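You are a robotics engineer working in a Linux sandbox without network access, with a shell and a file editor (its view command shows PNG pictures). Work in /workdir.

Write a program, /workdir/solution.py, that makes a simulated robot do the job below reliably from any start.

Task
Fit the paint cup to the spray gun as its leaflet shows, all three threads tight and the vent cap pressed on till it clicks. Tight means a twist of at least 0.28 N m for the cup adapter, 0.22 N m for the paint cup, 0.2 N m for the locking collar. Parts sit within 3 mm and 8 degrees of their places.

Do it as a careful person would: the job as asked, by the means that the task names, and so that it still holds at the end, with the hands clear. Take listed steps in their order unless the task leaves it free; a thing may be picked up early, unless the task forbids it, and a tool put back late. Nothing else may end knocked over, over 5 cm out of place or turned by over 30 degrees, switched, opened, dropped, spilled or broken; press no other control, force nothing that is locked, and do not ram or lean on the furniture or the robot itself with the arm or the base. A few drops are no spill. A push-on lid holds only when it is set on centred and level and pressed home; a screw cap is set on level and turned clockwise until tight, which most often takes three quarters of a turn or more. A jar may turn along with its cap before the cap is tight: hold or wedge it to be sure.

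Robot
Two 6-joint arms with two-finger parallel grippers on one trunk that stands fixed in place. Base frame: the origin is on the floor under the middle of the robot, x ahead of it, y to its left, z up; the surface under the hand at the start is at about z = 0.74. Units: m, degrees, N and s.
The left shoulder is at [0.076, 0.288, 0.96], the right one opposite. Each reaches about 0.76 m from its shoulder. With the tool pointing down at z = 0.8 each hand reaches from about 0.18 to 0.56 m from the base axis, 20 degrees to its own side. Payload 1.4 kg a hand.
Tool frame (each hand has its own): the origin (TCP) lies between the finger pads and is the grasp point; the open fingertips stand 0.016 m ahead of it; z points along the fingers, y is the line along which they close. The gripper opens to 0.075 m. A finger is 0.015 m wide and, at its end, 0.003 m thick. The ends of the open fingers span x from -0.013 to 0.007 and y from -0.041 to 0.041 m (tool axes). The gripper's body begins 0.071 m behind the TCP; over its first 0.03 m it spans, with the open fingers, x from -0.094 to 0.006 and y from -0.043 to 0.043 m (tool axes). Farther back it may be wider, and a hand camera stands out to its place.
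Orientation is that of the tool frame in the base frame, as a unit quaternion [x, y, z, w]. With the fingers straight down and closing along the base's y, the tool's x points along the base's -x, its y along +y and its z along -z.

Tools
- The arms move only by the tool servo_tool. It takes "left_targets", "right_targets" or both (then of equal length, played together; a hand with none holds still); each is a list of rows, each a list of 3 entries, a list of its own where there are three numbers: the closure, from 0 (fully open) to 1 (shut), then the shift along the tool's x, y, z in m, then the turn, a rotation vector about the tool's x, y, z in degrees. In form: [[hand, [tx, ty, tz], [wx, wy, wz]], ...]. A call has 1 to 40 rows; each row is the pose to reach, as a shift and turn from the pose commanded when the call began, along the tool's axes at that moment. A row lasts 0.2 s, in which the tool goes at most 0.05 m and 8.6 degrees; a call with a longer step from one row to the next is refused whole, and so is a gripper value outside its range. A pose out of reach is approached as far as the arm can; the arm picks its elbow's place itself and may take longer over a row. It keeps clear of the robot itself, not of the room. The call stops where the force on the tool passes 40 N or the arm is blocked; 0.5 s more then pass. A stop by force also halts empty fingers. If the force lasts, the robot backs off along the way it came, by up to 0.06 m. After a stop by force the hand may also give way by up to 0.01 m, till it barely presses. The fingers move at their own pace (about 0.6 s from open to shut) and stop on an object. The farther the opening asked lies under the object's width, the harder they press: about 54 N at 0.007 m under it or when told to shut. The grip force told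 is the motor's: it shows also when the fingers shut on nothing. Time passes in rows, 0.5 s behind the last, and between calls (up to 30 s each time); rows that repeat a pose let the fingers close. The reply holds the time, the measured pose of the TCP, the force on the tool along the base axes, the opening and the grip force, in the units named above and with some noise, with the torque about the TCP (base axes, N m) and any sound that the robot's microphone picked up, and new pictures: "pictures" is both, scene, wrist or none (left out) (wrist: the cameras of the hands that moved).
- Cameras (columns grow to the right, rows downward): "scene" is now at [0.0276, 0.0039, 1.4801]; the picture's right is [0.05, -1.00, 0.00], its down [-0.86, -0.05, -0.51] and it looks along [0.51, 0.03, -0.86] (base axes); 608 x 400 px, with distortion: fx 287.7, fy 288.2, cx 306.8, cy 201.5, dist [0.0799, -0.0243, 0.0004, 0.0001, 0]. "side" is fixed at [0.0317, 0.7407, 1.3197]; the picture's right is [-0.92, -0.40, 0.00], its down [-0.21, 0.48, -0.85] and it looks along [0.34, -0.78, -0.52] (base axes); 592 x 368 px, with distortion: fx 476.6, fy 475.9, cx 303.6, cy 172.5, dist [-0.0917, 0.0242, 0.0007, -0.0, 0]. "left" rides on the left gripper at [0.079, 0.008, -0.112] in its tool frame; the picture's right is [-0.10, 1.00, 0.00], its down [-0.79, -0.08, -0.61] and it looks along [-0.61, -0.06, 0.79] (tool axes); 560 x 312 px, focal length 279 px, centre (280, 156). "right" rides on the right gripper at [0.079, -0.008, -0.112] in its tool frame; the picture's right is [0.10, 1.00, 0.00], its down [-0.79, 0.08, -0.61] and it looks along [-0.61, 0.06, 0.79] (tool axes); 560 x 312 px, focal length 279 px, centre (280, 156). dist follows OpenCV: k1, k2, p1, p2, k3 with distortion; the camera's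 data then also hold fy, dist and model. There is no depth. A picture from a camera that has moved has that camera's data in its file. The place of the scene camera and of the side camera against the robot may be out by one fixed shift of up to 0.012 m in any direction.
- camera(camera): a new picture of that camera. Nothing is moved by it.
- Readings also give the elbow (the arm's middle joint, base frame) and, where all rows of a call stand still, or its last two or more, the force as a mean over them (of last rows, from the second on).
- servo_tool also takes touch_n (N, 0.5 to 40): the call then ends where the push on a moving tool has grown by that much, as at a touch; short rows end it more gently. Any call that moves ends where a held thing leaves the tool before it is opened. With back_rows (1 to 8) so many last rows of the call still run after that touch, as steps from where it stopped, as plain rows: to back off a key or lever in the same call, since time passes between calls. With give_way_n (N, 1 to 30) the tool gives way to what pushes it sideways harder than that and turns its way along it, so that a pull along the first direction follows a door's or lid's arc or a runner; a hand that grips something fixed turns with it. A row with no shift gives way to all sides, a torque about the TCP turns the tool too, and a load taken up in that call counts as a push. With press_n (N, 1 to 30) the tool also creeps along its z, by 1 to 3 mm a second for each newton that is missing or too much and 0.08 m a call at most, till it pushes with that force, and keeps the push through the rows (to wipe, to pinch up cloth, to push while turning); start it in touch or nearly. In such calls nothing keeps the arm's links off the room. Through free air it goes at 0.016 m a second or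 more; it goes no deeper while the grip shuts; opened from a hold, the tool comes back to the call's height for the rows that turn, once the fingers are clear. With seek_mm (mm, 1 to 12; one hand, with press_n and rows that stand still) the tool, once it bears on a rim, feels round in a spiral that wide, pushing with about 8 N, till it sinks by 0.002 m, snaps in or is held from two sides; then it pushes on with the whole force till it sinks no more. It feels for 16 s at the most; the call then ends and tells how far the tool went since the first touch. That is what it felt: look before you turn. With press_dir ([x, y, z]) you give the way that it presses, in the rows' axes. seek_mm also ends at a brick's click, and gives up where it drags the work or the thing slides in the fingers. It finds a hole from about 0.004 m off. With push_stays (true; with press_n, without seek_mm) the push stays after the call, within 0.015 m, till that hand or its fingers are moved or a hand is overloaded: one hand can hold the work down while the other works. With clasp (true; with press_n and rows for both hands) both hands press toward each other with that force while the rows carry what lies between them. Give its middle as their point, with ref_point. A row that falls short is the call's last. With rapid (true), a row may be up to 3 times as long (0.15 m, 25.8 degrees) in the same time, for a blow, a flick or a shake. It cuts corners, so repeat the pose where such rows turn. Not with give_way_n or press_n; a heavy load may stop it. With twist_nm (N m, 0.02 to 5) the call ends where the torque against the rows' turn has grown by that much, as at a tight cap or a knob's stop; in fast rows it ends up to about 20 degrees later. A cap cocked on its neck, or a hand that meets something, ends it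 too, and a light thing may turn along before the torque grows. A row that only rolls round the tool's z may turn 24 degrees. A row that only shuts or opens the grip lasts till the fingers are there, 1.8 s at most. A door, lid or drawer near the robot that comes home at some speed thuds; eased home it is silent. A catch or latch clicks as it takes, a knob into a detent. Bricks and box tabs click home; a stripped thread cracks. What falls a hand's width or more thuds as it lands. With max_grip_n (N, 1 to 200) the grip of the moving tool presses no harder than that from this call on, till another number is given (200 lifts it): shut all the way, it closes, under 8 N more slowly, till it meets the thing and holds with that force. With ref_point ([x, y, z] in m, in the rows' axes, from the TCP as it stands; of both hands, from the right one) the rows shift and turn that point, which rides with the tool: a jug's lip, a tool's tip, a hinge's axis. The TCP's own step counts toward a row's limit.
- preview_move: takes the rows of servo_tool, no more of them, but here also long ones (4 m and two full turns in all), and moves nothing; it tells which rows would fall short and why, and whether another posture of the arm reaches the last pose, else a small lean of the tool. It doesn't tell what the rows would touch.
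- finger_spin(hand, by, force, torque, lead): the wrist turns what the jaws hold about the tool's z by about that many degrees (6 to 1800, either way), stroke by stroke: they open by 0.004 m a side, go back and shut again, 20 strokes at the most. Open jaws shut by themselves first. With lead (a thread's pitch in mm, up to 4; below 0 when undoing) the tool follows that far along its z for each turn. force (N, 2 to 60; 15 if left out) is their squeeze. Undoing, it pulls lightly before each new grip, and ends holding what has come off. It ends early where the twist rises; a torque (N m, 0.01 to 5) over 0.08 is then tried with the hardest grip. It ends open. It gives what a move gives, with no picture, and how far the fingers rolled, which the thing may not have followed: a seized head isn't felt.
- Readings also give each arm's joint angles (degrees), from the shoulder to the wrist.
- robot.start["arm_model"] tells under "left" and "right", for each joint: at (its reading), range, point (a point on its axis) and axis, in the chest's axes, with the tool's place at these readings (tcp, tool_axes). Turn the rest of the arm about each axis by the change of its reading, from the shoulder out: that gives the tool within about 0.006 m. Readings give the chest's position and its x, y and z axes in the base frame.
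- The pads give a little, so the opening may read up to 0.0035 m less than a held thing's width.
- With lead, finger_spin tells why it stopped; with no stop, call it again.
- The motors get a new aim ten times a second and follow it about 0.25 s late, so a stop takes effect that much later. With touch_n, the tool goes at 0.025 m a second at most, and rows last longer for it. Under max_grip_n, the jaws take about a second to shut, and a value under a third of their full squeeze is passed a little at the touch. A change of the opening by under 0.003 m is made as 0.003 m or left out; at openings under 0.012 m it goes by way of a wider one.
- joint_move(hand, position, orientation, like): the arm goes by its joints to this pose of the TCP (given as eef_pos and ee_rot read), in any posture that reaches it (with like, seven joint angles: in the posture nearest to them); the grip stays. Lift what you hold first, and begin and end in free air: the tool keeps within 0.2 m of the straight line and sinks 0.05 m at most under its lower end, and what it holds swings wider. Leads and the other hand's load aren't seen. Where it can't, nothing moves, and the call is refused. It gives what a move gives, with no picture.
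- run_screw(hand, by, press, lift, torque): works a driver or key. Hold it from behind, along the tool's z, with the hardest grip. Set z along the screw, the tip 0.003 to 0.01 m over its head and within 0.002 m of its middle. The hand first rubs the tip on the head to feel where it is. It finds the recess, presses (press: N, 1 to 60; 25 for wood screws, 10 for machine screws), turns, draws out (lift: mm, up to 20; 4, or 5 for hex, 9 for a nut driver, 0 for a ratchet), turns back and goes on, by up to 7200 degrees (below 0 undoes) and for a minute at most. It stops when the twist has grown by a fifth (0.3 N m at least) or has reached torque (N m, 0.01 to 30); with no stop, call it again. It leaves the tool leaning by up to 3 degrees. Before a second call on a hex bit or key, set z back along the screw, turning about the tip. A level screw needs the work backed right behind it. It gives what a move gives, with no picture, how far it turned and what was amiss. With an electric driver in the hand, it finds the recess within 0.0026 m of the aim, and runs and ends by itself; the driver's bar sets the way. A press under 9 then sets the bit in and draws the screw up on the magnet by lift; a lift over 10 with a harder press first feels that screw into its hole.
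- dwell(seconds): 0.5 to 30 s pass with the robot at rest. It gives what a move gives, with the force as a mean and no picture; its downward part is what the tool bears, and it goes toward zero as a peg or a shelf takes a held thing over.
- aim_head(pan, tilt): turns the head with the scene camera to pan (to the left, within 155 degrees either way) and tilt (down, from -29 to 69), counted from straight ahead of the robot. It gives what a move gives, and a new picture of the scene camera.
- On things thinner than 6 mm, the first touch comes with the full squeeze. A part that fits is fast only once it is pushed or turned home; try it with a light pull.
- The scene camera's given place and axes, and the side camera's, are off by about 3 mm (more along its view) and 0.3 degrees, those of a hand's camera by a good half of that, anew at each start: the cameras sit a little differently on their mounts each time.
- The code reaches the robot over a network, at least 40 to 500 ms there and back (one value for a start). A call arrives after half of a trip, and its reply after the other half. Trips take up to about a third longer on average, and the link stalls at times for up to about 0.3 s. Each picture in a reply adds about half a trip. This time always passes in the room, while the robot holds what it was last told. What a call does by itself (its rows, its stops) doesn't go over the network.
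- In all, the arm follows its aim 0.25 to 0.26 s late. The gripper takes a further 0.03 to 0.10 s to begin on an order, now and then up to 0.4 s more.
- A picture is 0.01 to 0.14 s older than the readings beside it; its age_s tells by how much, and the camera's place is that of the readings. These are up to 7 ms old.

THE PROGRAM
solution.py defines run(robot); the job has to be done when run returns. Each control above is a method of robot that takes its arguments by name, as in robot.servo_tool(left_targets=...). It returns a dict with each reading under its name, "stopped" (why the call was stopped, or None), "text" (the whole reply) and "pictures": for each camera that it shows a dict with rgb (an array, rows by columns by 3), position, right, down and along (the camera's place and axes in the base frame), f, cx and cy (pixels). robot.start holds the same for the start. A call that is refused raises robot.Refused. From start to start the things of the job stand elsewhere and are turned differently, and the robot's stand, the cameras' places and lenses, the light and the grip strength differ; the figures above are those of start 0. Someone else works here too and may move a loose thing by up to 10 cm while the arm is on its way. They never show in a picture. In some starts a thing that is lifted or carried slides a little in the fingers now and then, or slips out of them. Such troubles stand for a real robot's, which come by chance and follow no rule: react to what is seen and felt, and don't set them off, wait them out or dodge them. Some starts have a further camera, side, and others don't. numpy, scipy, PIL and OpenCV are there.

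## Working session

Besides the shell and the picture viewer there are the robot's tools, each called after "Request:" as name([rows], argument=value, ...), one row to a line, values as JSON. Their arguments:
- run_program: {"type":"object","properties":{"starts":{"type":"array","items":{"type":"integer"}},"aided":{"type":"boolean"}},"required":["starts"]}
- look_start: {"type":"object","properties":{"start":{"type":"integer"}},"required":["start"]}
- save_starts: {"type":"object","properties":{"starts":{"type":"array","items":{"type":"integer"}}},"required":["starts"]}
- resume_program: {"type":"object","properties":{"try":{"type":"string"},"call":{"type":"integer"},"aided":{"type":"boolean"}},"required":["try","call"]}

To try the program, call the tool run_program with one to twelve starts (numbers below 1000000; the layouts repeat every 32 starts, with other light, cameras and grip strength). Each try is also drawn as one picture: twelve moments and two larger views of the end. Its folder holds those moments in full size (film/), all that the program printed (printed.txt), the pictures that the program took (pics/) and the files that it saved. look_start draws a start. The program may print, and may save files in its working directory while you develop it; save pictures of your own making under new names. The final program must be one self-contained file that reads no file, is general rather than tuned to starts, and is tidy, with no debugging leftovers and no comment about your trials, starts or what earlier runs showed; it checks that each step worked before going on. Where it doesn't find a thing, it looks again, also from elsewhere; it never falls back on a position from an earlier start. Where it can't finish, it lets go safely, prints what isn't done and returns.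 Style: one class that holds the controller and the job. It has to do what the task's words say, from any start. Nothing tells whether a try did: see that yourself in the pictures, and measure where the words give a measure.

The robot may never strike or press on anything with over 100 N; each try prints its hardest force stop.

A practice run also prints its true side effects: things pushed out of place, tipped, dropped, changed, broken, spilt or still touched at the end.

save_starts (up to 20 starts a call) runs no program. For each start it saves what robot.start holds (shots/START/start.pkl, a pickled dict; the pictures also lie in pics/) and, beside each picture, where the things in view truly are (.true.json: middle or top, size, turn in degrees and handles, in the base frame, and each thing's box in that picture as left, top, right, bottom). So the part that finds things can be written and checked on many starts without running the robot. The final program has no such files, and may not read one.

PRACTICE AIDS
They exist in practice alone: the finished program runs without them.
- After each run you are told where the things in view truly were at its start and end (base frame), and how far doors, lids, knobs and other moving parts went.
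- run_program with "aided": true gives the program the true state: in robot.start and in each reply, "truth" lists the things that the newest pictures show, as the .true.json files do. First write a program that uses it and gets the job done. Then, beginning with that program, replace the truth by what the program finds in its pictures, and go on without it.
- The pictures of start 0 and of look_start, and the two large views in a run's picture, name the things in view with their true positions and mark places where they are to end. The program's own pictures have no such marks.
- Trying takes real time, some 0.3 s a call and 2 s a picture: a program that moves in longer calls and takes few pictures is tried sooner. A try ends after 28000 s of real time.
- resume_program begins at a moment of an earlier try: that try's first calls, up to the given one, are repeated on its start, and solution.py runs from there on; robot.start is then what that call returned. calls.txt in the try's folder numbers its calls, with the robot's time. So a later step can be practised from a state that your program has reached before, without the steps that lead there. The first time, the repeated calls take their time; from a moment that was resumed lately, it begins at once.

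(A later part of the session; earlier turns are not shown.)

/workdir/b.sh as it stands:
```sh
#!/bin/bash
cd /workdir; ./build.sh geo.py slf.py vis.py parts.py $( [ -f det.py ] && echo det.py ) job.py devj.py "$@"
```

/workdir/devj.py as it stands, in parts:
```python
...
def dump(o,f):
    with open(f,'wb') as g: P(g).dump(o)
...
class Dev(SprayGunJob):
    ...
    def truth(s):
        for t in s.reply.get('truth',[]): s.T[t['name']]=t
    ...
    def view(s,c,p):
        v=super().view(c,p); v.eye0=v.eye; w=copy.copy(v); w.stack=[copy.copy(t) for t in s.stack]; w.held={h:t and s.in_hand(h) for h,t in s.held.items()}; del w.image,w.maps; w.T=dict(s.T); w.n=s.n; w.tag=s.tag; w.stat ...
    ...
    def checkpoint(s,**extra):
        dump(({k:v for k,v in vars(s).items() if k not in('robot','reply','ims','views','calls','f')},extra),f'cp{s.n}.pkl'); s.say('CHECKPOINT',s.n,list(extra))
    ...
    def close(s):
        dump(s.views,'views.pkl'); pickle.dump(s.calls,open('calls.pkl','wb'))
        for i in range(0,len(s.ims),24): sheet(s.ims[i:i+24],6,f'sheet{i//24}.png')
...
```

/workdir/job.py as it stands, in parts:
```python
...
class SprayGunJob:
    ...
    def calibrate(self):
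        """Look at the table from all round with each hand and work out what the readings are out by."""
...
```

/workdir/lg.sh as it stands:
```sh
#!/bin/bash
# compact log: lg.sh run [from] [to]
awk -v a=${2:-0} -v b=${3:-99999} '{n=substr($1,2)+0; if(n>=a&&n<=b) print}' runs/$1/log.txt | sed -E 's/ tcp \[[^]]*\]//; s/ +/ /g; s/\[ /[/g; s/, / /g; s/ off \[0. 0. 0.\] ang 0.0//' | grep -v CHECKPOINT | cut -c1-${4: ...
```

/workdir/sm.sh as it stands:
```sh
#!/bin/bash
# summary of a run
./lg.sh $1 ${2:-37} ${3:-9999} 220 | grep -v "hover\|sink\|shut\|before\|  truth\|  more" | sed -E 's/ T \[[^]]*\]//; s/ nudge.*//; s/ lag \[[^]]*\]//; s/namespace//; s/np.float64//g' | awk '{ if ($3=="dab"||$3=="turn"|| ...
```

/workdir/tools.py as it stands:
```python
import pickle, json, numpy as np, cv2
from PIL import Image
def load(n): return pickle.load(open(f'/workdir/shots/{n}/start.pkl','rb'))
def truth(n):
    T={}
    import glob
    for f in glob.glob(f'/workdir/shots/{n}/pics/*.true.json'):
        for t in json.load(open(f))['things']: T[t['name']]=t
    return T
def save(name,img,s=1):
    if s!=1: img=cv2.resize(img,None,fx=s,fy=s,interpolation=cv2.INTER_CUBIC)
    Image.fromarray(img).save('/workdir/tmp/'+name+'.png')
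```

Request:
run_program(starts=[4,31,15,17], aided=true)

```text
start 4: the program crashed; ended at 1165 s after 652 calls; force stops 0; side effects: sg lid is still touched; picture: runs/019_start4/film.png
truly, at the start (base frame, m): sealing ring middle [0.463, 0.169, 0.753], turned -56.0 degrees; plug filter middle [0.289, 0.086, 0.761], turned 178.0 degrees; cup liner middle [0.337, 0.351, 0.771], turned 131.0 degrees; paint strainer middle [0.499, -0.193, 0.757], turned -7.0 degrees; cup lid middle [0.33, -0.093, 0.763], turned 57.0 degrees; cup adapter middle [0.395, 0.147, 0.762], turned 95.0 degrees; paint cup middle [0.251, 0.025, 0.78], turned -136.0 degrees; locking collar middle [0.496, -0.101, 0.767], turned -81.0 degrees; vent cap middle [0.46, -0.274, 0.756], turned 125.0 degrees; spray gun middle [0.397, 0.036, 0.817], turned -90.0 degrees; gun parts board middle [0.377, 0.053, 0.791], turned -90.0 degrees; spray gun leaflet middle [0.661, 0.047, 0.873], turned -91.0 degrees
truly, at the end (base frame, m): sealing ring middle [0.398, 0.053, 0.867], turned -61.0 degrees; plug filter middle [0.397, 0.054, 0.897], turned -106.0 degrees; cup liner middle [0.398, 0.053, 0.934], turned 157.0 degrees; paint strainer middle [0.398, 0.053, 0.956], turned -57.0 degrees; cup lid middle [0.398, 0.052, 0.973], turned 61.0 degrees; cup adapter middle [0.398, 0.053, 0.884], turned 119.0 degrees; paint cup middle [0.398, 0.053, 0.916], turned -45.0 degrees; locking collar middle [0.398, 0.053, 0.96], turned -30.0 degrees; vent cap middle [0.46, -0.274, 0.756], turned 125.0 degrees; spray gun middle [0.397, 0.036, 0.817], turned -90.0 degrees; gun parts board middle [0.377, 0.053, 0.791], turned -90.0 degrees; spray gun leaflet middle [0.661, 0.047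, 0.873], turned -91.0 degrees
Traceback (most recent call last):
  File "solution.py", line 1393, in run
    if kit.twist: j.stack.pop(); j.screw(name,rise); j.stack.append(j.seat(name))
                                 ~~~~~~~^^^^^^^^^^^
  File "solution.py", line 1249, in screw
    self.take_hold(name, plan, 14, rise * max(0.0, 1 - turned / (360 * kit.turns)))
    ~~~~~~~~~~~~~~^^^^^^^^^^^^^^^^^^^^^^^^^^^^^^^^^^^^^^^^^^^^^^^^^^^^^^^^^^^^^^^^^
  File "solution.py", line 1234, in take_hold
    raise Setback(f"the {name} is not where it should be on the gun")
<run_path>.Setback: the locking collar is not where it should be on the gun

start 31: the program ran to its end; ended at 1046 s after 717 calls; force stops 0; side effects: sg vent is still touched; picture: runs/019_start31/film.png
truly, at the start (base frame, m): sealing ring middle [0.404, -0.059, 0.753], turned 110.0 degrees; plug filter middle [0.27, 0.397, 0.761], turned -17.0 degrees; cup liner middle [0.422, 0.23, 0.771], turned 73.0 degrees; paint strainer middle [0.278, -0.024, 0.757], turned -7.0 degrees; cup lid middle [0.342, -0.264, 0.763], turned -147.0 degrees; cup adapter middle [0.355, -0.067, 0.762], turned -101.0 degrees; paint cup middle [0.489, 0.076, 0.78], turned 131.0 degrees; locking collar middle [0.284, 0.145, 0.767], turned -8.0 degrees; vent cap middle [0.478, -0.022, 0.756], turned 162.0 degrees; spray gun middle [0.397, 0.036, 0.817], turned -90.0 degrees; gun parts board middle [0.377, 0.053, 0.791], turned -90.0 degrees; spray gun leaflet middle [0.65, 0.07, 0.873], turned -93.0 degrees
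truly, at the end (base frame, m): sealing ring middle [0.379, -0.199, 0.867], turned 99.0 degrees; plug filter middle [0.378, -0.198, 0.897], turned -113.0 degrees; cup liner middle [0.379, -0.198, 0.933], turned 18.0 degrees; paint strainer middle [0.378, -0.198, 0.955], turned 7.0 degrees; cup lid middle [0.379, -0.198, 0.972], turned -151.0 degrees; cup adapter middle [0.378, -0.199, 0.884], turned -170.0 degrees; paint cup middle [0.378, -0.199, 0.916], turned 99.0 degrees; locking collar middle [0.378, -0.199, 0.954], turned -105.0 degrees; vent cap middle [0.293, -0.325, 0.968], turned 70.0 degrees; spray gun middle [0.378, -0.216, 0.817], turned -90.0 degrees; gun parts board middle [0.358, -0.199, 0.791], turned -90.0 degrees

start 15: the program crashed; ended at 1062 s after 785 calls; force stops 0; side effects: none; picture: runs/019_start15/film.png
truly, at the start (base frame, m): sealing ring middle [0.579, 0.019, 0.753], turned 113.0 degrees; plug filter middle [0.334, 0.321, 0.752], turned 28.0 degrees; cup liner middle [0.402, 0.379, 0.771], turned 18.0 degrees; paint strainer middle [0.602, -0.166, 0.757], turned -115.0 degrees; cup lid middle [0.417, 0.058, 0.763], turned 164.0 degrees; cup adapter middle [0.427, 0.251, 0.762], turned -80.0 degrees; paint cup middle [0.565, 0.197, 0.78], turned 164.0 degrees; locking collar middle [0.368, -0.221, 0.767], turned 88.0 degrees; vent cap middle [0.579, 0.134, 0.756], turned -5.0 degrees; spray gun middle [0.497, 0.086, 0.817], turned -90.0 degrees; gun parts board middle [0.477, 0.103, 0.791], turned -90.0 degrees
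truly, at the end (base frame, m): sealing ring middle [0.497, 0.104, 0.867], turned 77.0 degrees; plug filter middle [0.498, 0.103, 0.897], turned 35.0 degrees; cup liner middle [0.498, 0.103, 0.933], turned 7.0 degrees; paint strainer middle [0.498, 0.103, 0.955], turned -112.0 degrees; cup lid middle [0.497, 0.103, 0.972], turned 125.0 degrees; cup adapter middle [0.497, 0.103, 0.884], turned -145.0 degrees; paint cup middle [0.497, 0.103, 0.916], turned 102.0 degrees; locking collar middle [0.497, 0.103, 0.954], turned 89.0 degrees; spray gun middle [0.497, 0.086, 0.817], turned -90.0 degrees; gun parts board middle [0.477, 0.103, 0.791], turned -90.0 degrees; spray gun leaflet middle [0.774, 0.121, 0.873], turned -93.0 degrees
Traceback (most recent call last):
  File "solution.py", line 1384, in run
    g=j.plan_fitting(name); h=g.hand; j.say(name,h,g.pitch,g.lowest,len(g.turns))
                              ^^^^^^
AttributeError: 'NoneType' object has no attribute 'hand'

start 17: the program crashed; ended at 442 s after 292 calls; force stops 0; side effects: none; picture: runs/019_start17/film.png
truly, at the start (base frame, m): sealing ring middle [0.436, 0.088, 0.753], turned 172.0 degrees; plug filter middle [0.489, 0.049, 0.761], turned -112.0 degrees; cup liner middle [0.363, 0.064, 0.771], turned 128.0 degrees; paint strainer middle [0.542, -0.015, 0.757], turned -141.0 degrees; cup lid middle [0.509, -0.252, 0.763], turned -92.0 degrees; cup adapter middle [0.547, 0.197, 0.762], turned -173.0 degrees; paint cup middle [0.37, -0.117, 0.78], turned -79.0 degrees; locking collar middle [0.535, -0.164, 0.767], turned -105.0 degrees; vent cap middle [0.287, -0.06, 0.747], turned -111.0 degrees; spray gun middle [0.447, -0.014, 0.817], turned -90.0 degrees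; gun parts board middle [0.427, 0.003, 0.791], turned -90.0 degrees
truly, at the end (base frame, m): sealing ring middle [0.447, 0.003, 0.867], turned -154.0 degrees; plug filter middle [0.447, 0.003, 0.897], turned 94.0 degrees; cup liner middle [0.363, 0.064, 0.771], turned 128.0 degrees; paint strainer middle [0.542, -0.015, 0.757], turned -141.0 degrees; cup lid middle [0.509, -0.252, 0.763], turned -92.0 degrees; cup adapter middle [0.447, 0.003, 0.884], turned 84.0 degrees; paint cup middle [0.37, -0.117, 0.78], turned -79.0 degrees; locking collar middle [0.535, -0.164, 0.767], turned -105.0 degrees; vent cap middle [0.287, -0.06, 0.747], turned -111.0 degrees; spray gun middle [0.447, -0.014, 0.817], turned -90.0 degrees; gun parts board middle [0.427, 0.003, 0.791], turned -90.0 degrees; spray gun leaflet middle [0.711, -0.004, 0.873], turned -96.0 degrees
Traceback (most recent call last):
  File "solution.py", line 1385, in run
    j.park(OTHER[h]); ok=j.pick(name,g); j.show(h,f'picked {ok}')
                         ~~~~~~^^^^^^^^
  File "solution.py", line 1055, in pick
    self.travel(hand, grip.place + shift, grip.axes)
    ~~~~~~~~~~~^^^^^^^^^^^^^^^^^^^^^^^^^^^^^^^^^^^^^
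  File "solution.py", line 894, in travel
    raise NoWay(f"the {hand} arm found no clear way")
<run_path>.NoWay: the left arm found no clear way
```

View /workdir/runs/019_start31/film.png

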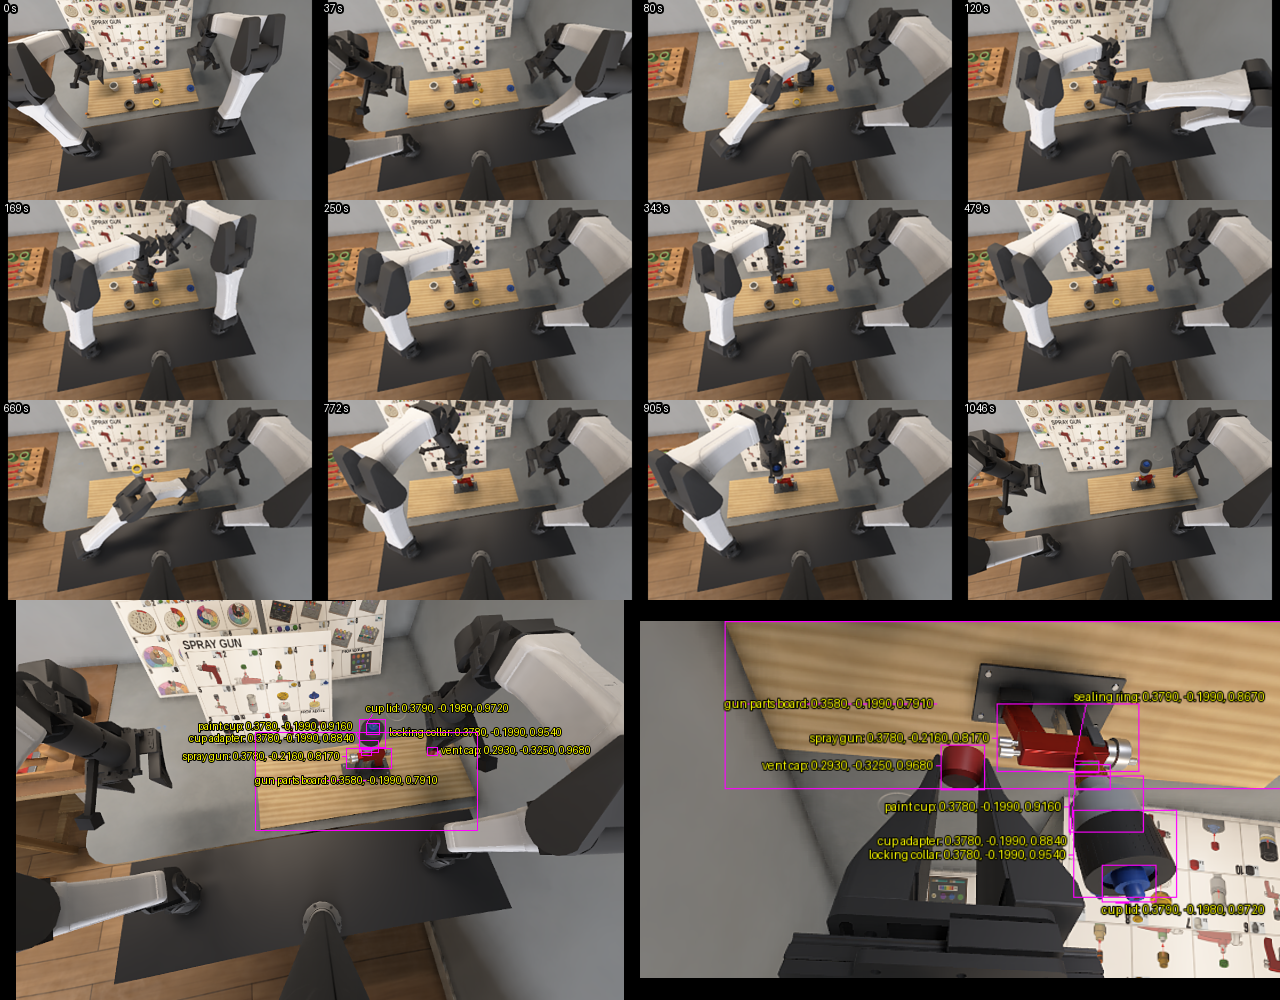

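```bash
cd /workdir && ./sm.sh 019_start31 270 | cut -c1-1300
```

```text
dab 0[-0.7 0.6 9.3] | 
[277 394] end part [-0.1 0.1 0.4] F [0.9 0.0 3.5] w 0.0112 23.5
[277 394] truth plug filter foot [0. 17. 24.] yaw -107.0 tilt 2 gun [0.397 0.036 0.817] -90.0 0
[281 398] truth plug filter foot [0. 17. 24.] yaw -106.0 tilt 0 gun [0.397 0.036 0.817] -90.0 0
[281 398] paint cup left 10.0 0.0275 41
[291 416] picked True part [86.2 24.3 -114.7] F [-0.9 -0.2 -0.6] w 0.0506 22.3
[301 430] line paint cup sup 0.56 0.59 n 397 529 vs truth [0.5 -0.6 -0.5] ax [0. 0.1] [0.8 -0.1]
dab 0[0.7 -0.4 11.6] | dab 1[0.7 -0.3 11.6] | dab 2[-0.2 -0.5 9.1] | 
[310 444] end part [-0.9 -0.3 3.5] F [1.3 -1.2 5.2] w 0.0504 21.7
[310 444] truth paint cup foot [-1. 18. 28.] yaw 107.0 tilt 1 gun [0.397 0.036 0.817] -90.0 1
[313 447] turning paint cup (hand='left' pitch=5 level=(0.05058725838778408) first=(45.0) arc=200 merit=(12.356609816118151))
turn 200 tw 0.08 | turn 399 tw 0.02 | turn 599 tw 0.05 | 
[350 524] > stopped in row 16 (left hand): the torque grew by the amount asked; the commanded pose is now the measured one
turn 706 tw -0.18 | snug True tw 0.14 | tight 2.6 tw 0.24 | tight 4.1 tw 0.21 | tight 5.9 tw 0.20 | tight 8.4 tw 0.26 | tight 9.6 tw 0.24 | tight 11.5 tw 0.24 | tight 12.8 tw 0.28 | tight 14.7 tw 0.31 | tight 15.6 tw 0.27 | tight 17.6 tw 0.31 | tight 19.0 tw 0.29 | tight 20.4 tw 0.30 | tight 22.0 tw 0.31 | tight 23.3 tw 0.36 | 
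[392 568] truth paint cup foot [0. 18. 24.] yaw 102.0 tilt 0 gun [0.397 0.036 0.817] -90.0 0
[392 568] cup liner left 20.0 0.034999999999999996 25
[403 581] picked True part [20.8 177.2 -137.8] F [0.3 1.1 0.1] w 0.0484 23.3
[413 596] line cup liner sup 0.63 0.47 n 580 678 vs truth [0.7 0.9 -0.6] ax [0.5 -0. ] [0.3 -0.7]
dab 0[1.2 -0.8 33.5] | 
[419 604] end part [1.5 -0.5 31.8] F [-0.4 0.8 4.9] w 0.0484 23.0
[419 604] truth cup liner foot [-1. 16. 82.5] yaw 19.0 tilt 1 gun [0.397 0.036 0.817] -90.0 0
[423 608] truth cup liner foot [0. 17. 49.5] yaw 20.0 tilt 0 gun [0.397 0.036 0.817] -90.0 0
[423 608] paint strainer left 20.0 0.008000000000000033 28
[432 621] picked True part [-122.2 -76.8 -170.9] F [0.5 -0.4 -1.2] w 0.0502 20.2
[442 636] line paint strainer sup 0.61 0.52 n 824 549 vs truth [0.3 0.4 -0.4] ax [0.6 -0.3] [1.3 0. ]
dab 0[0.4 0.5 4.7] | 
[450 646] end part [0.5 -0.4 0.6] F [0.4 -0.4 2.5] w 0.0502 26.3
[450 646] truth paint strainer foot [1. 18. 86.5] yaw 9.0 tilt 1 gun [0.397 0.036 0.817] -90.0 0
[454 650] truth paint strainer foot [1. 17. 85.5] yaw 10.0 tilt 0 gun [0.397 0.036 0.817] -90.0 0
[454 650] cup lid left 50.0 0.011499999999999995 29
[464 666] picked True part [-57.8 -314.9 -190. ] F [0.6 -0.1 0.2] w 0.0207 21.3
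[474 683] line cup lid sup 0.64 0.55 n 917 616 vs truth [0.2 -0.9 -0.9] ax [0.9 0.1] [1.9 -0.1]
dab 0[-0.4 -0.1 2.4] | 
[482 694] end part [2.6 -1.7 -0.3] F [-1.1 0.3 3.4] w 0.0207 21.0
[482 694] truth cup lid foot [3. 16. 97.5] yaw -150.0 tilt 1 gun [0.397 0.036 0.817] -90.0 0
[486 697] truth cup lid foot [2. 16. 96.5] yaw -149.0 tilt 0 gun [0.397 0.036 0.817] -90.0 0
[486 697] locking collar left 20.0 0.0040000000000000365 25
[497 716] picked True part [-117.6 90. -165.5] F [0.7 0.3 -1.5] w 0.0572 21.7
[507 733] line locking collar sup 0.58 0.55 n 976 547 vs truth [1.9 -1. -1. ] ax [1.6 -0.8] [1.5 -0.7]
dab 0[2.4 -1.5 23.8] | 
[512 740] more part [0.9 -0.6 19.1] F [0.8 0.1 0.7] w 0.0572 22.1
[519 748] end part [-0.7 -0.1 -2.3] F [-0.3 -0.7 2.6] w 0.0572 21.4
[519 748] truth locking collar foot [0. 18. 80.5] yaw -101.0 tilt 0 gun [0.397 0.036 0.817] -90.0 0
[522 751] turning locking collar (hand='left' pitch=20 level=(0.027032296727995182) first=(25.0) arc=125 merit=(10.672563813902956))
turn 125 tw 0.09 | turn 250 tw 0.06 | turn 375 tw 0.04 | turn 500 tw 0.09 | turn 625 tw 0.11 | 
[573 842] > stopped in row 12 (left hand): the torque grew by the amount asked; the commanded pose is now the measured one
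turn 700 tw -0.16 | snug True tw 0.12 | tight 2.6 tw 0.23 | tight 4.3 tw 0.20 | tight 6.4 tw 0.20 | tight 8.6 tw 0.28 | tight 10.0 tw 0.22 | tight 11.3 tw 0.21 | tight 13.7 tw 0.26 | tight 15.2 tw 0.24 | tight 16.6 tw 0.25 | tight 18.0 tw 0.25 | tight 19.2 tw 0.24 | tight 20.7 tw 0.26 | tight 22.6 tw 0.28 | tight 23.7 tw 0.27 | tight 25.3 tw 0.28 | tight 26.3 tw 0.44 | 
[635 908] truth locking collar foot [0. 18. 74.5] yaw -105.0 tilt 0 gun [0.397 0.036 0.817] -90.0 0
[635 908] vent cap right 45.0 0.0020000000000000347 26
[647 925] picked True part [75.6 -76.3 -211.4] F [-2.3 0.4 0.2] w 0.0191 20.9
[657 938] line vent cap sup 0.41 0.48 n 783 160 vs truth [4.5 6.1 -2.4] ax [0.4 0.2] [1.2 -1.9]
dab 0[2.6 3.1 12.4] | dab 1[1.8 2.3 12.3] | dab 2[0.8 0.9 12.5] | dab 3[0.1 0.7 12.2] | dab 4[-0.1 0.2 12.1] | dab 5[-0.1 -0.4 12.4] | dab 6[-0.3 -0.4 12.4] | dab 7[-0.5 -0.1 12.4] | dab 8[-0.4 -0.2 12.4] | dab 9[-0.4 -0.5 12.4] | 
[679 976] line vent cap sup 0.55 0.61 n 834 143 vs truth [0.8 1.1 0.4] ax [0.7 -0.1] [1.2 0.6]
dab 10[2.2 2.4 9. ] | dab 11[2.1 2. 8.7] | dab 12[1.6 1.9 9.1] | dab 13[1.1 1. 8.9] | dab 14[0.2 0.9 8.7] | dab 15[0.4 0.5 8.8] | dab 16[0.2 0.4 9.1] | dab 17[0.1 0.4 8.7] | dab 18[0.5 0.2 9. ] | dab 19[0.3 0. 9. ] | 
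[700 1013] line vent cap sup 0.52 0.61 n 854 137 vs truth [0.8 -0.6 0.3] ax [0.6 -0.1] [1.2 0.6]
dab 20[1.6 1.4 9.3] | dab 21[1.7 0.4 9.3] | dab 22[0.6 0.8 9.4] | dab 23[-0.2 -0.2 9.4] | dab 24[0.5 0.4 9.5] | dab 25[0.4 0.4 9.5] | dab 26[-0.8 1. 9.5] | dab 27[-0.2 -1. 9.2] | dab 28[-0.1 -1. 9.1] | dab 29[-0.3 -0.7 9.1] | 
```

View /workdir/runs/019_start31/sheet1.png

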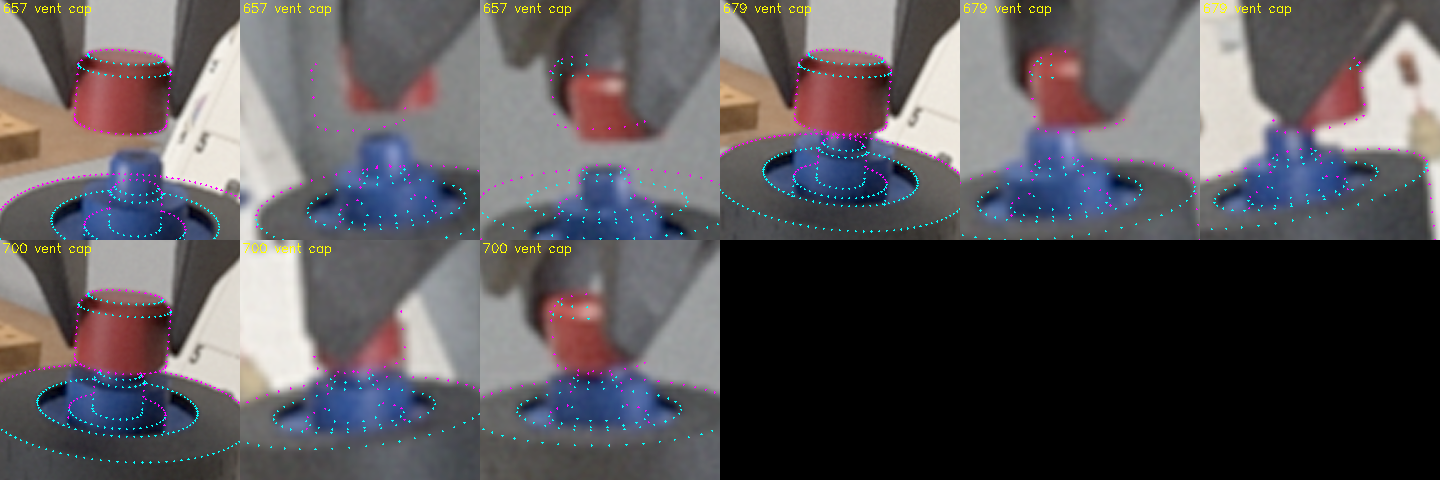

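```bash
cd /workdir && ./lg.sh 019_start31 676 690 | cut -c1-200;  ./lg.sh 019_start31 708 720 | cut -c1-250; python3 - <<'EOF'
import pickle
c=pickle.load(open('/workdir/runs/019_start31/calls.pkl','rb'))
for i in list(range(655,717,4))+[713,714,715,716]:
    T={t['name']:t for t in c[i][2].get('truth',[])}
    print(i,[(k[:8],T[k]['centre'],T[k]['tilt']) for k in ('vent cap','cup lid') if k in T])
EOF
```

```text
[679 976] line vent cap sup 0.55 0.61 n 834 143 vs truth [0.8 1.1 0.4] ax [0.7 -0.1] [1.2 0.6] nudge [[4.0 2.2 1.4] [0.9 0.1 -0.1]] az [48 -86 -17] inlet [398.8 52.2 851.3]
[680 979] hover part [-1. -0.4 16. ] lag [-5.2 3.3 7.5] F [0.3 0.8 1.4] T [-0.04 -0.02 -0.01] w 0.0191 21.1
[681 981] hover part [0.3 0.4 9.1] lag [-5. 3.8 6.1] F [0.2 -0.3 0.6] T [-0.02 0.0 -0.04] w 0.0191 20.3
[682 982] dab 10 part [2.2 2.4 9. ] lag [-3.1 5.7 11.7] F [-0.7 -0.7 3.0] T [-0.04 0.04 0.0] w 0.0191 20.8
[683 985] dab 11 part [2.1 2. 8.7] lag [-2.2 6.5 11.4] F [-0.2 -0.8 4.2] T [-0.02 0.03 0.02] w 0.0191 20.4
[684 987] dab 12 part [1.6 1.9 9.1] lag [-1.8 7.3 11.8] F [0.2 0.7 3.5] T [-0.06 0.07 0.01] w 0.0191 20.9
[685 989] dab 13 part [1.1 1. 8.9] lag [-1.5 7.2 11.5] F [0.7 0.4 3.6] T [-0.02 -0.01 0.01] w 0.0191 21.0
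[686 991] dab 14 part [0.2 0.9 8.7] lag [-1.8 7.6 11.3] F [0.4 0.0 2.0] T [-0.02 0.01 0.0] w 0.0191 20.7
[687 994] dab 15 part [0.4 0.5 8.8] lag [-1.5 7.7 11.4] F [-0.3 0.2 2.5] T [0.0 0.03 0.01] w 0.0191 20.5
[688 996] dab 16 part [0.2 0.4 9.1] lag [-1.6 7.8 11.7] F [1.2 0.3 2.5] T [-0.02 0.03 -0.02] w 0.0191 20.7
[689 998] dab 17 part [0.1 0.4 8.7] lag [-1.7 8. 11.3] F [0.5 -0.5 2.3] T [0.01 0.04 0.01] w 0.0191 20.6
[690 1000] dab 18 part [0.5 0.2 9. ] lag [-1.2 8. 11.6] F [0.4 0.4 2.6] T [-0.02 0.0 0.0] w 0.0191 20.8
[708 1029] dab 25 part [0.4 0.4 9.5] lag [-3. 5.3 4.5] F [0.1 1.0 1.3] T [-0.02 -0.01 0.04] w 0.0191 20.8
[709 1031] dab 26 part [-0.8 1. 9.5] lag [-4. 6.2 4.5] F [0.8 0.3 1.0] T [-0.06 0.03 -0.01] w 0.0191 20.3
[710 1033] dab 27 part [-0.2 -1. 9.2] lag [-3.8 4.7 4.2] F [0.4 0.6 1.5] T [-0.04 0.01 -0.03] w 0.0191 20.2
[711 1035] dab 28 part [-0.1 -1. 9.1] lag [-3.9 4.2 4.1] F [0.8 -0.2 1.1] T [0.0 0.02 0.01] w 0.0191 20.7
[712 1038] dab 29 part [-0.3 -0.7 9.1] lag [-4.2 4.1 4.1] F [-0.2 -1.1 1.4] T [-0.01 0.01 -0.01] w 0.0191 20.6
655 [('vent cap', [0.393, 0.054, 1.002], 2), ('cup lid', [0.397, 0.053, 0.972], 0)]
659 [('vent cap', [0.392, 0.048, 0.994], 0), ('cup lid', [0.398, 0.054, 0.972], 0)]
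663 [('vent cap', [0.392, 0.048, 0.994], 2), ('cup lid', [0.399, 0.054, 0.972], 0)]
667 [('vent cap', [0.392, 0.048, 0.994], 2), ('cup lid', [0.399, 0.054, 0.972], 0)]
671 [('vent cap', [0.391, 0.048, 0.994], 1), ('cup lid', [0.398, 0.054, 0.972], 0)]
675 [('vent cap', [0.391, 0.048, 0.994], 1), ('cup lid', [0.398, 0.054, 0.972], 0)]
679 [('vent cap', [0.396, 0.053, 0.994], 1), ('cup lid', [0.398, 0.054, 0.972], 0)]
683 [('vent cap', [0.399, 0.055, 0.987], 1), ('cup lid', [0.398, 0.054, 0.972], 0)]
687 [('vent cap', [0.397, 0.054, 0.987], 1), ('cup lid', [0.397, 0.053, 0.972], 0)]
691 [('vent cap', [0.395, 0.051, 0.988], 1), ('cup lid', [0.395, 0.052, 0.973], 1)]
695 [('vent cap', [0.396, 0.052, 0.99], 1), ('cup lid', [0.396, 0.053, 0.973], 1)]
699 [('vent cap', [0.395, 0.052, 0.99], 1), ('cup lid', [0.396, 0.053, 0.973], 1)]
703 [('vent cap', [0.398, 0.054, 0.987], 1), ('cup lid', [0.398, 0.054, 0.972], 0)]
707 [('vent cap', [0.397, 0.053, 0.987], 1), ('cup lid', [0.397, 0.053, 0.972], 0)]
711 [('vent cap', [0.397, 0.053, 0.987], 1), ('cup lid', [0.396, 0.053, 0.972], 0)]
715 [('vent cap', [0.396, 0.052, 0.992], 1), ('cup lid', [0.396, 0.053, 0.972], 0)]
713 [('vent cap', [0.396, 0.052, 0.991], 1), ('cup lid', [0.396, 0.053, 0.973], 0)]
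714 [('vent cap', [0.396, 0.052, 0.992], 1), ('cup lid', [0.396, 0.053, 0.972], 0)]
715 [('vent cap', [0.396, 0.052, 0.992], 1), ('cup lid', [0.396, 0.053, 0.972], 0)]
716 [('vent cap', [0.293, -0.325, 0.968], 22), ('cup lid', [0.379, -0.198, 0.972], 0)]
```

```bash
cd /workdir && ./sm.sh 019_start4 | grep -v "picked\|truth .* foot\| > stopped" | cut -c1-900 | tail -32; echo ======;  ./sm.sh 019_start17 | tail -6 | cut -c1-600; grep PREVIEW runs/019_start*/log.txt | cut -c1-520
```

```text
[330 582] line paint cup sup 0.68 0.63 n 430 611 vs truth [-0.4 0.6 -0.4] ax [0.3 0.3] [0.1 0.3]
dab 0[0.1 -0.5 11.8] | dab 1[1.1 -0.4 11.8] | dab 2[0.3 0.1 11.7] | dab 3[-0.1 0.3 11.6] | dab 4[1.1 0.3 11.3] | dab 5[-0.1 0.2 11.6] | dab 6[0.5 0.7 11.5] | dab 7[-0.2 -0.5 11.3] | dab 8[-0. 0.3 11.7] | dab 9[-0.6 0.3 11.6] | 
[351 626] line paint cup sup 0.71 0.66 n 493 618 vs truth [0.9 0.6 0.2] ax [0. 0.2] [0.3 0.1]
dab 10[0.2 -0.1 11.5] | dab 11[0.8 -0.3 11.5] | dab 12[0. 0.3 11.5] | dab 13[0.1 0.1 11.3] | dab 14[0.2 -0.1 11.5] | dab 15[-0.2 -0. 11.8] | dab 16[-0.1 -0.5 11.6] | dab 17[0.3 -0.4 11.5] | dab 18[0.1 -0.1 11.6] | dab 19[-0.2 0.8 11.4] | 
[372 669] line paint cup sup 0.70 0.67 n 488 615 vs truth [0.5 0.6 -0.1] ax [-0. 0.2] [0.2 0.1]
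dab 20[1.2 -0.8 11.6] | 
[377 678] more part [1.2 -0.9 11.5] F [0.5 -0.4 4.9] w 0.0507 20.6
dab 21[0.5 -0.4 11.4] | dab 22[0.4 -0.4 11.3] | dab 23[0.2 -0.3 11.4] | dab 24[0.1 0.2 9.3] | 
[386 695] end part [-0.4 -0.4 3.3] F [0.4 0.5 5.3] w 0.0507 20.5
[389 699] turning paint cup (hand='left' pitch=20 level=(0.052032296727995135) first=(25.0) arc=115 merit=(10.507180382212729))
turn 114 tw 0.11 | turn 229 tw 0.04 | turn 343 tw 0.06 | turn 458 tw 0.07 | turn 572 tw 0.05 | turn 686 tw 0.07 | 
turn 706 tw -0.07 | snug True tw 0.17 | tight 2.4 tw 0.22 | tight 4.5 tw 0.18 | tight 7.1 tw 0.29 | tight 8.4 tw 0.29 | tight 10.1 tw 0.26 | tight 11.0 tw 0.29 | tight 12.8 tw 0.26 | tight 13.9 tw 0.28 | tight 16.0 tw 0.29 | tight 16.9 tw 0.29 | tight 18.8 tw 0.30 | tight 20.2 tw 0.27 | tight 21.8 tw 0.28 | tight 22.9 tw 0.29 | tight 24.5 tw 0.37 | 
[487 870] cup liner left 30.0 0.034999999999999996 21
[509 911] line cup liner sup 0.66 0.56 n 515 693 vs truth [0.2 0.8 0.3] ax [-0. -0.1] [0.4 0.5]
dab 0[-0.7 -1.1 29.9] | 
[520 929] end part [2.1 -1.6 0.9] F [-0.5 0.4 4.1] w 0.0479 21.7
[524 934] paint strainer right 50.0 0.008000000000000033 28
[543 969] line paint strainer sup 0.72 0.67 n 773 527 vs truth [0.6 0.1 -0.6] ax [0.2 -0.3] [0.3 0.4]
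dab 0[-0.3 0.8 6. ] | 
[552 982] end part [3. 3. 3.1] F [0.6 -0.6 2.2] w 0.05 22.9
[556 988] cup lid left 50.0 0.011499999999999995 27
[576 1025] line cup lid sup 0.71 0.62 n 849 604 vs truth [1. 0.4 -0.8] ax [0.6 0.3] [0.2 -0.6]
dab 0[0.3 0.7 3. ] | 
[585 1039] end part [4.8 -1.7 -0.2] F [-1.2 1.1 3.4] w 0.0207 23.2
[589 1044] locking collar right 30.0 0.004000000000000035 20
[611 1084] line locking collar sup 0.71 0.72 n 941 525 vs truth [0.7 -0.3 -1.1] ax [0.6 -0.6] [0.3 0.2]
dab 0[-0.2 0.3 25.5] | dab 1[0.1 -0.3 25.2] | dab 2[0.3 -0.4 25. ] | dab 3[0.8 -0.1 25. ] | dab 4[0.4 -0.8 25.1] | dab 5[0.6 -1.2 24.8] | dab 6[1. -0.6 24.7] | dab 7[0.3 -0.2 24.8] | dab 8[0.6 -0.1 24.7] | dab 9[0.5 -0.2 24.7] | 
[632 1128] line locking collar sup 0.69 0.73 n 910 557 vs truth [0.5 -0.4 -0.2] ax [1. -0.] [0.4 -0.9]
dab 10[1.8 0.2 21.4] | 
[638 1140] end part [3. 0.8 19.2] F [-0.1 -0.6 3.8] w 0.0571 21.5
[641 1144] turning locking collar (hand='left' pitch=30 level=(0.02769615242270668) first=(20.0) arc=110 merit=(9.919060402624668))

======
[287 434] truth plug filter foot [0. 17. 24.] yaw 94.0 tilt 0 gun [0.447 -0.014 0.817] -90.0 0
[287 434] paint cup left 15.0 0.026000000000000002 21
[290 441] PREVIEW left hand would fall short: row 27 28 (row 27: joint 6 at its end (1 is at the shoulder); short by 0.004 m and 157.0 degrees; another posture of the arm
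[291 441] PREVIEW left hand would fall short: row 27 28 (row 27: joint 6 at its end (1 is at the shoulder); short by 0.006 m and 157.0 degrees; another posture of the arm
[292 441] PREVIEW left hand would fall short: row 27 28 (row 27: joint 6 at its end (1 is at the shoulder); short by 0.003 m and 157.0 degrees; another posture of the arm

runs/019_start17/log.txt:[290 441]    PREVIEW left hand would fall short: row 27, 28 (row 27: joint 6 at its end (1 is at the shoulder); short by 0.004 m and 157.0 degrees; another posture of the arm reaches the last pose)
runs/019_start17/log.txt:[291 441]    PREVIEW left hand would fall short: row 27, 28 (row 27: joint 6 at its end (1 is at the shoulder); short by 0.006 m and 157.0 degrees; another posture of the arm reaches the last pose)
runs/019_start17/log.txt:[292 441]    PREVIEW left hand would fall short: row 27, 28 (row 27: joint 6 at its end (1 is at the shoulder); short by 0.003 m and 157.0 degrees; another posture of the arm reaches the last pose)
```

```bash
cd /workdir && ./sm.sh 019_start15 | grep -v "picked\|truth .* foot\| > stopped" | cut -c1-700 | tail -36
```

```text
turn 1346 tw -0.09 | snug True tw 0.12 | tight 2.1 tw 0.15 | tight 5.8 tw 0.32 | tight 7.1 tw 0.28 | tight 9.2 tw 0.34 | tight 10.6 tw 0.33 | tight 12.0 tw 0.34 | tight 13.8 tw 0.31 | tight 15.3 tw 0.30 | tight 16.9 tw 0.32 | tight 18.1 tw 0.29 | tight 20.2 tw 0.35 | tight 21.4 tw 0.35 | tight 23.1 tw 0.35 | tight 24.7 tw 0.32 | tight 26.0 tw 0.35 | tight 28.0 tw 0.31 | tight 29.5 tw 0.31 | tight 31.5 tw 0.31 | tight 33.4 tw 0.24 | tight 35.7 tw 0.35 | tight 37.1 tw 0.30 | tight 38.8 tw 0.34 | tight 40.3 tw 0.34 | tight 41.6 tw 0.37 | tight 43.1 tw 0.38 | tight 44.4 tw 0.41 | 
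[334 440] plug filter left 20.0 0.012999999999999992 26
[355 467] line plug filter sup 0.65 0.68 n 480 221 vs truth [0.6 -0.6 -0.2] ax [0.4 -0.1] [1.1 -0.9]
dab 0[-0.3 0.4 7.6] | 
[365 479] end part [0. 0.3 0. ] F [0.7 -0.8 2.9] w 0.0112 24.9
[369 482] paint cup left 20.0 0.02600000000000001 22
[388 510] line paint cup sup 0.65 0.68 n 380 618 vs truth [0.5 -0. -0. ] ax [0.6 -0.2] [1. -0.5]
dab 0[0.7 -0.4 11.3] | 
[393 517] more part [0.9 -0.2 11. ] F [0.2 -0.4 3.1] w 0.0502 21.8
dab 1[1.6 -0.2 11.1] | dab 2[0.7 -0.8 11.2] | dab 3[0.8 0.4 11.4] | dab 4[0.5 0.3 10.9] | dab 5[-0.3 0. 10.9] | dab 6[0.5 0.2 10.9] | dab 7[1. -0.2 11.2] | dab 8[0.4 -0.2 11.1] | dab 9[-1. -0.9 10.6] | 
[411 548] line paint cup sup 0.60 0.68 n 430 645 vs truth [0.5 -0.1 -0.4] ax [0.7 -0.1] [0.6 -0.1]
dab 10[-0.4 -1.3 11.4] | dab 11[-0.3 0.4 11. ] | dab 12[0.9 -0.1 11. ] | dab 13[0.2 -0. 7.3] | 
[421 563] end part [-0.6 -0.3 3.1] F [0.1 -0.5 4.5] w 0.0502 22.1
[424 566] turning paint cup (hand='left' pitch=25 level=(0.0523961745544048) first=(35.0) arc=115 merit=(10.257180382212729))
turn 115 tw 0.06 | turn 230 tw 0.10 | turn 344 tw 0.06 | turn 459 tw 0.08 | turn 574 tw 0.09 | turn 689 tw 0.10 | 
turn 705 tw -0.12 | snug True tw 0.09 | tight 2.4 tw 0.24 | tight 3.7 tw 0.17 | tight 6.7 tw 0.21 | tight 8.9 tw 0.26 | tight 10.6 tw 0.26 | tight 11.8 tw 0.26 | tight 13.0 tw 0.28 | tight 14.6 tw 0.27 | tight 16.1 tw 0.30 | tight 17.7 tw 0.26 | tight 19.4 tw 0.25 | tight 20.8 tw 0.27 | tight 22.4 tw 0.32 | tight 23.3 tw 0.48 | 
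[534 719] cup liner left 50.0 0.034999999999999996 26
[556 749] line cup liner sup 0.68 0.54 n 439 728 vs truth [1.6 0.4 0.1] ax [0.8 0.1] [0.3 -0.3]
dab 0[-0.6 -0.8 31.5] | 
[568 765] end part [3.2 -1.6 1.9] F [-1.4 1.4 3.8] w 0.0482 22.7
[572 769] paint strainer right 50.0 0.008000000000000033 16
[594 798] line paint strainer sup 0.69 0.63 n 868 523 vs truth [0.3 -0.1 -0.2] ax [0.9 -0.1] [1.6 0.3]
dab 0[0.4 0.5 6.6] | 
[604 811] end part [2.7 2.9 3.5] F [-0.6 -0.2 3.6] w 0.0498 21.9
[608 814] cup lid left 50.0 0.011499999999999995 27
[630 850] line cup lid sup 0.72 0.63 n 918 547 vs truth [0.4 0.3 -0.2] ax [0.9 0.3] [0.6 -0.3]
dab 0[-1.1 0.7 3.9] | 
[640 862] end part [3.6 -1.4 0.8] F [-0.3 0.4 3.7] w 0.0208 22.0
[644 866] locking collar left 30.0 0.004000000000000035 21
[663 895] line locking collar sup 0.69 0.71 n 1041 476 vs truth [1.1 0.2 -0.8] ax [1.5 -0. ] [1.7 0.2]
dab 0[2.8 -1. 24.7] | dab 1[2.3 -1.1 24.3] | dab 2[-0.2 0.6 18.5] | 
[676 914] end part [-0.4 0.7 -2.1] F [0.1 0.1 1.7] w 0.0574 21.5
[679 916] turning locking collar (hand='left' pitch=30 level=(0.02769615242270668) first=(30.0) arc=105 merit=(9.826878188224134))
turn 105 tw 0.06 | turn 209 tw 0.09 | turn 315 tw 0.05 | turn 420 tw 0.04 | turn 525 tw 0.07 | turn 630 tw 0.08 | 
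turn 701 tw -0.17 | snug True tw 0.17 | tight 2.9 tw 0.23 | tight 4.0 tw 0.28 | tight 5.4 tw 0.22 | tight 7.2 tw 0.22 | tight 8.9 tw 0.24 | tight 10.3 tw 0.28 | tight 12.1 tw 0.23 | tight 13.3 tw 0.26 | tight 14.7 tw 0.28 | tight 16.5 tw 0.29 | tight 18.1 tw 0.28 | tight 19.5 tw 0.28 | tight 20.8 tw 0.27 | tight 22.1 tw 0.38 | 
```

```bash
cd /workdir && ls -la --time-style=full-iso runs/019_start*/cp36.pkl runs/019_start*/cp4?.pkl runs/019_start*/log.txt runs/019_start*/film.png solution.py | awk '{print $7,$9}'; nproc; free -m
```

```text
00:00:00.000000000 runs/019_start15/film.png
20:24:19.195813525 runs/019_start15/log.txt
00:00:00.000000000 runs/019_start17/film.png
20:06:40.022950129 runs/019_start17/log.txt
00:00:00.000000000 runs/019_start31/film.png
20:25:33.703895219 runs/019_start31/log.txt
00:00:00.000000000 runs/019_start4/film.png
20:25:16.431894685 runs/019_start4/log.txt
19:54:20.429563794 solution.py
2
               total        used        free      shared  buff/cache   available
Mem:            3984         279        3771          13         115        3705
Swap:              0           0           0ls: cannot access 'runs/019_start*/cp36.pkl': No such file or directory
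ls: cannot access 'runs/019_start*/cp4?.pkl': No such file or directory
```

```bash
cd /workdir && cat > ex10.py <<'EOF'
from devj import *
def run(robot):
    j=Dev(robot)
    try:
        vs=j.calibrate()
        r=robot.camera(camera='scene'); j.view('scene',r['pictures']['scene']); j.checkpoint()
        dump((j.errors,j.T),'errors.pkl')
    finally: j.close()
EOF
./b.sh ex10.py; python3 - <<'EOF'
from tools import *
np.set_printoptions(precision=3,suppress=True,linewidth=200)
P=[];L=[]
for n in range(32):
    T=truth(n); g=np.array(T['spray gun']['centre'])
    for k,t in T.items():
        if k not in('spray gun','gun parts board') and 'leaflet' not in k: P.append([*t['centre'],*(np.array(t['centre'])-g)[:2]])
    if 'spray gun leaflet' in T:
        t=T['spray gun leaflet']; L.append([*(np.array(t['centre'])-g)[:2],t['yaw'],T['spray gun']['yaw']])
P=np.array(P);L=np.array(L);print(P.min(0),P.max(0),len(P));print(L.min(0),L.max(0),len(L)); print(np.sort(P[:,0])[:8],np.sort(P[:,0])[-12:],np.sort(P[:,3])[-12:]); print(sorted(set(k for n in range(32) for k in truth(n))))
EOF
```

```text
[ 0.199 -0.386  0.744 -0.188 -0.369] [0.681 0.47  0.78  0.175 0.426] 288
[  0.236  -0.103 -95.    -90.   ] [  0.288   0.109 -86.    -90.   ] 16
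[0.199 0.206 0.209 0.212 0.214 0.222 0.224 0.225] [0.603 0.604 0.614 0.62  0.62  0.635 0.638 0.647 0.66  0.672 0.673 0.681] [0.125 0.125 0.126 0.126 0.129 0.129 0.141 0.15  0.153 0.163 0.165 0.175]
['cup adapter', 'cup lid', 'cup liner', 'gun parts board', 'locking collar', 'paint cup', 'paint strainer', 'plug filter', 'sealing ring', 'spray gun', 'spray gun leaflet', 'vent cap']
```

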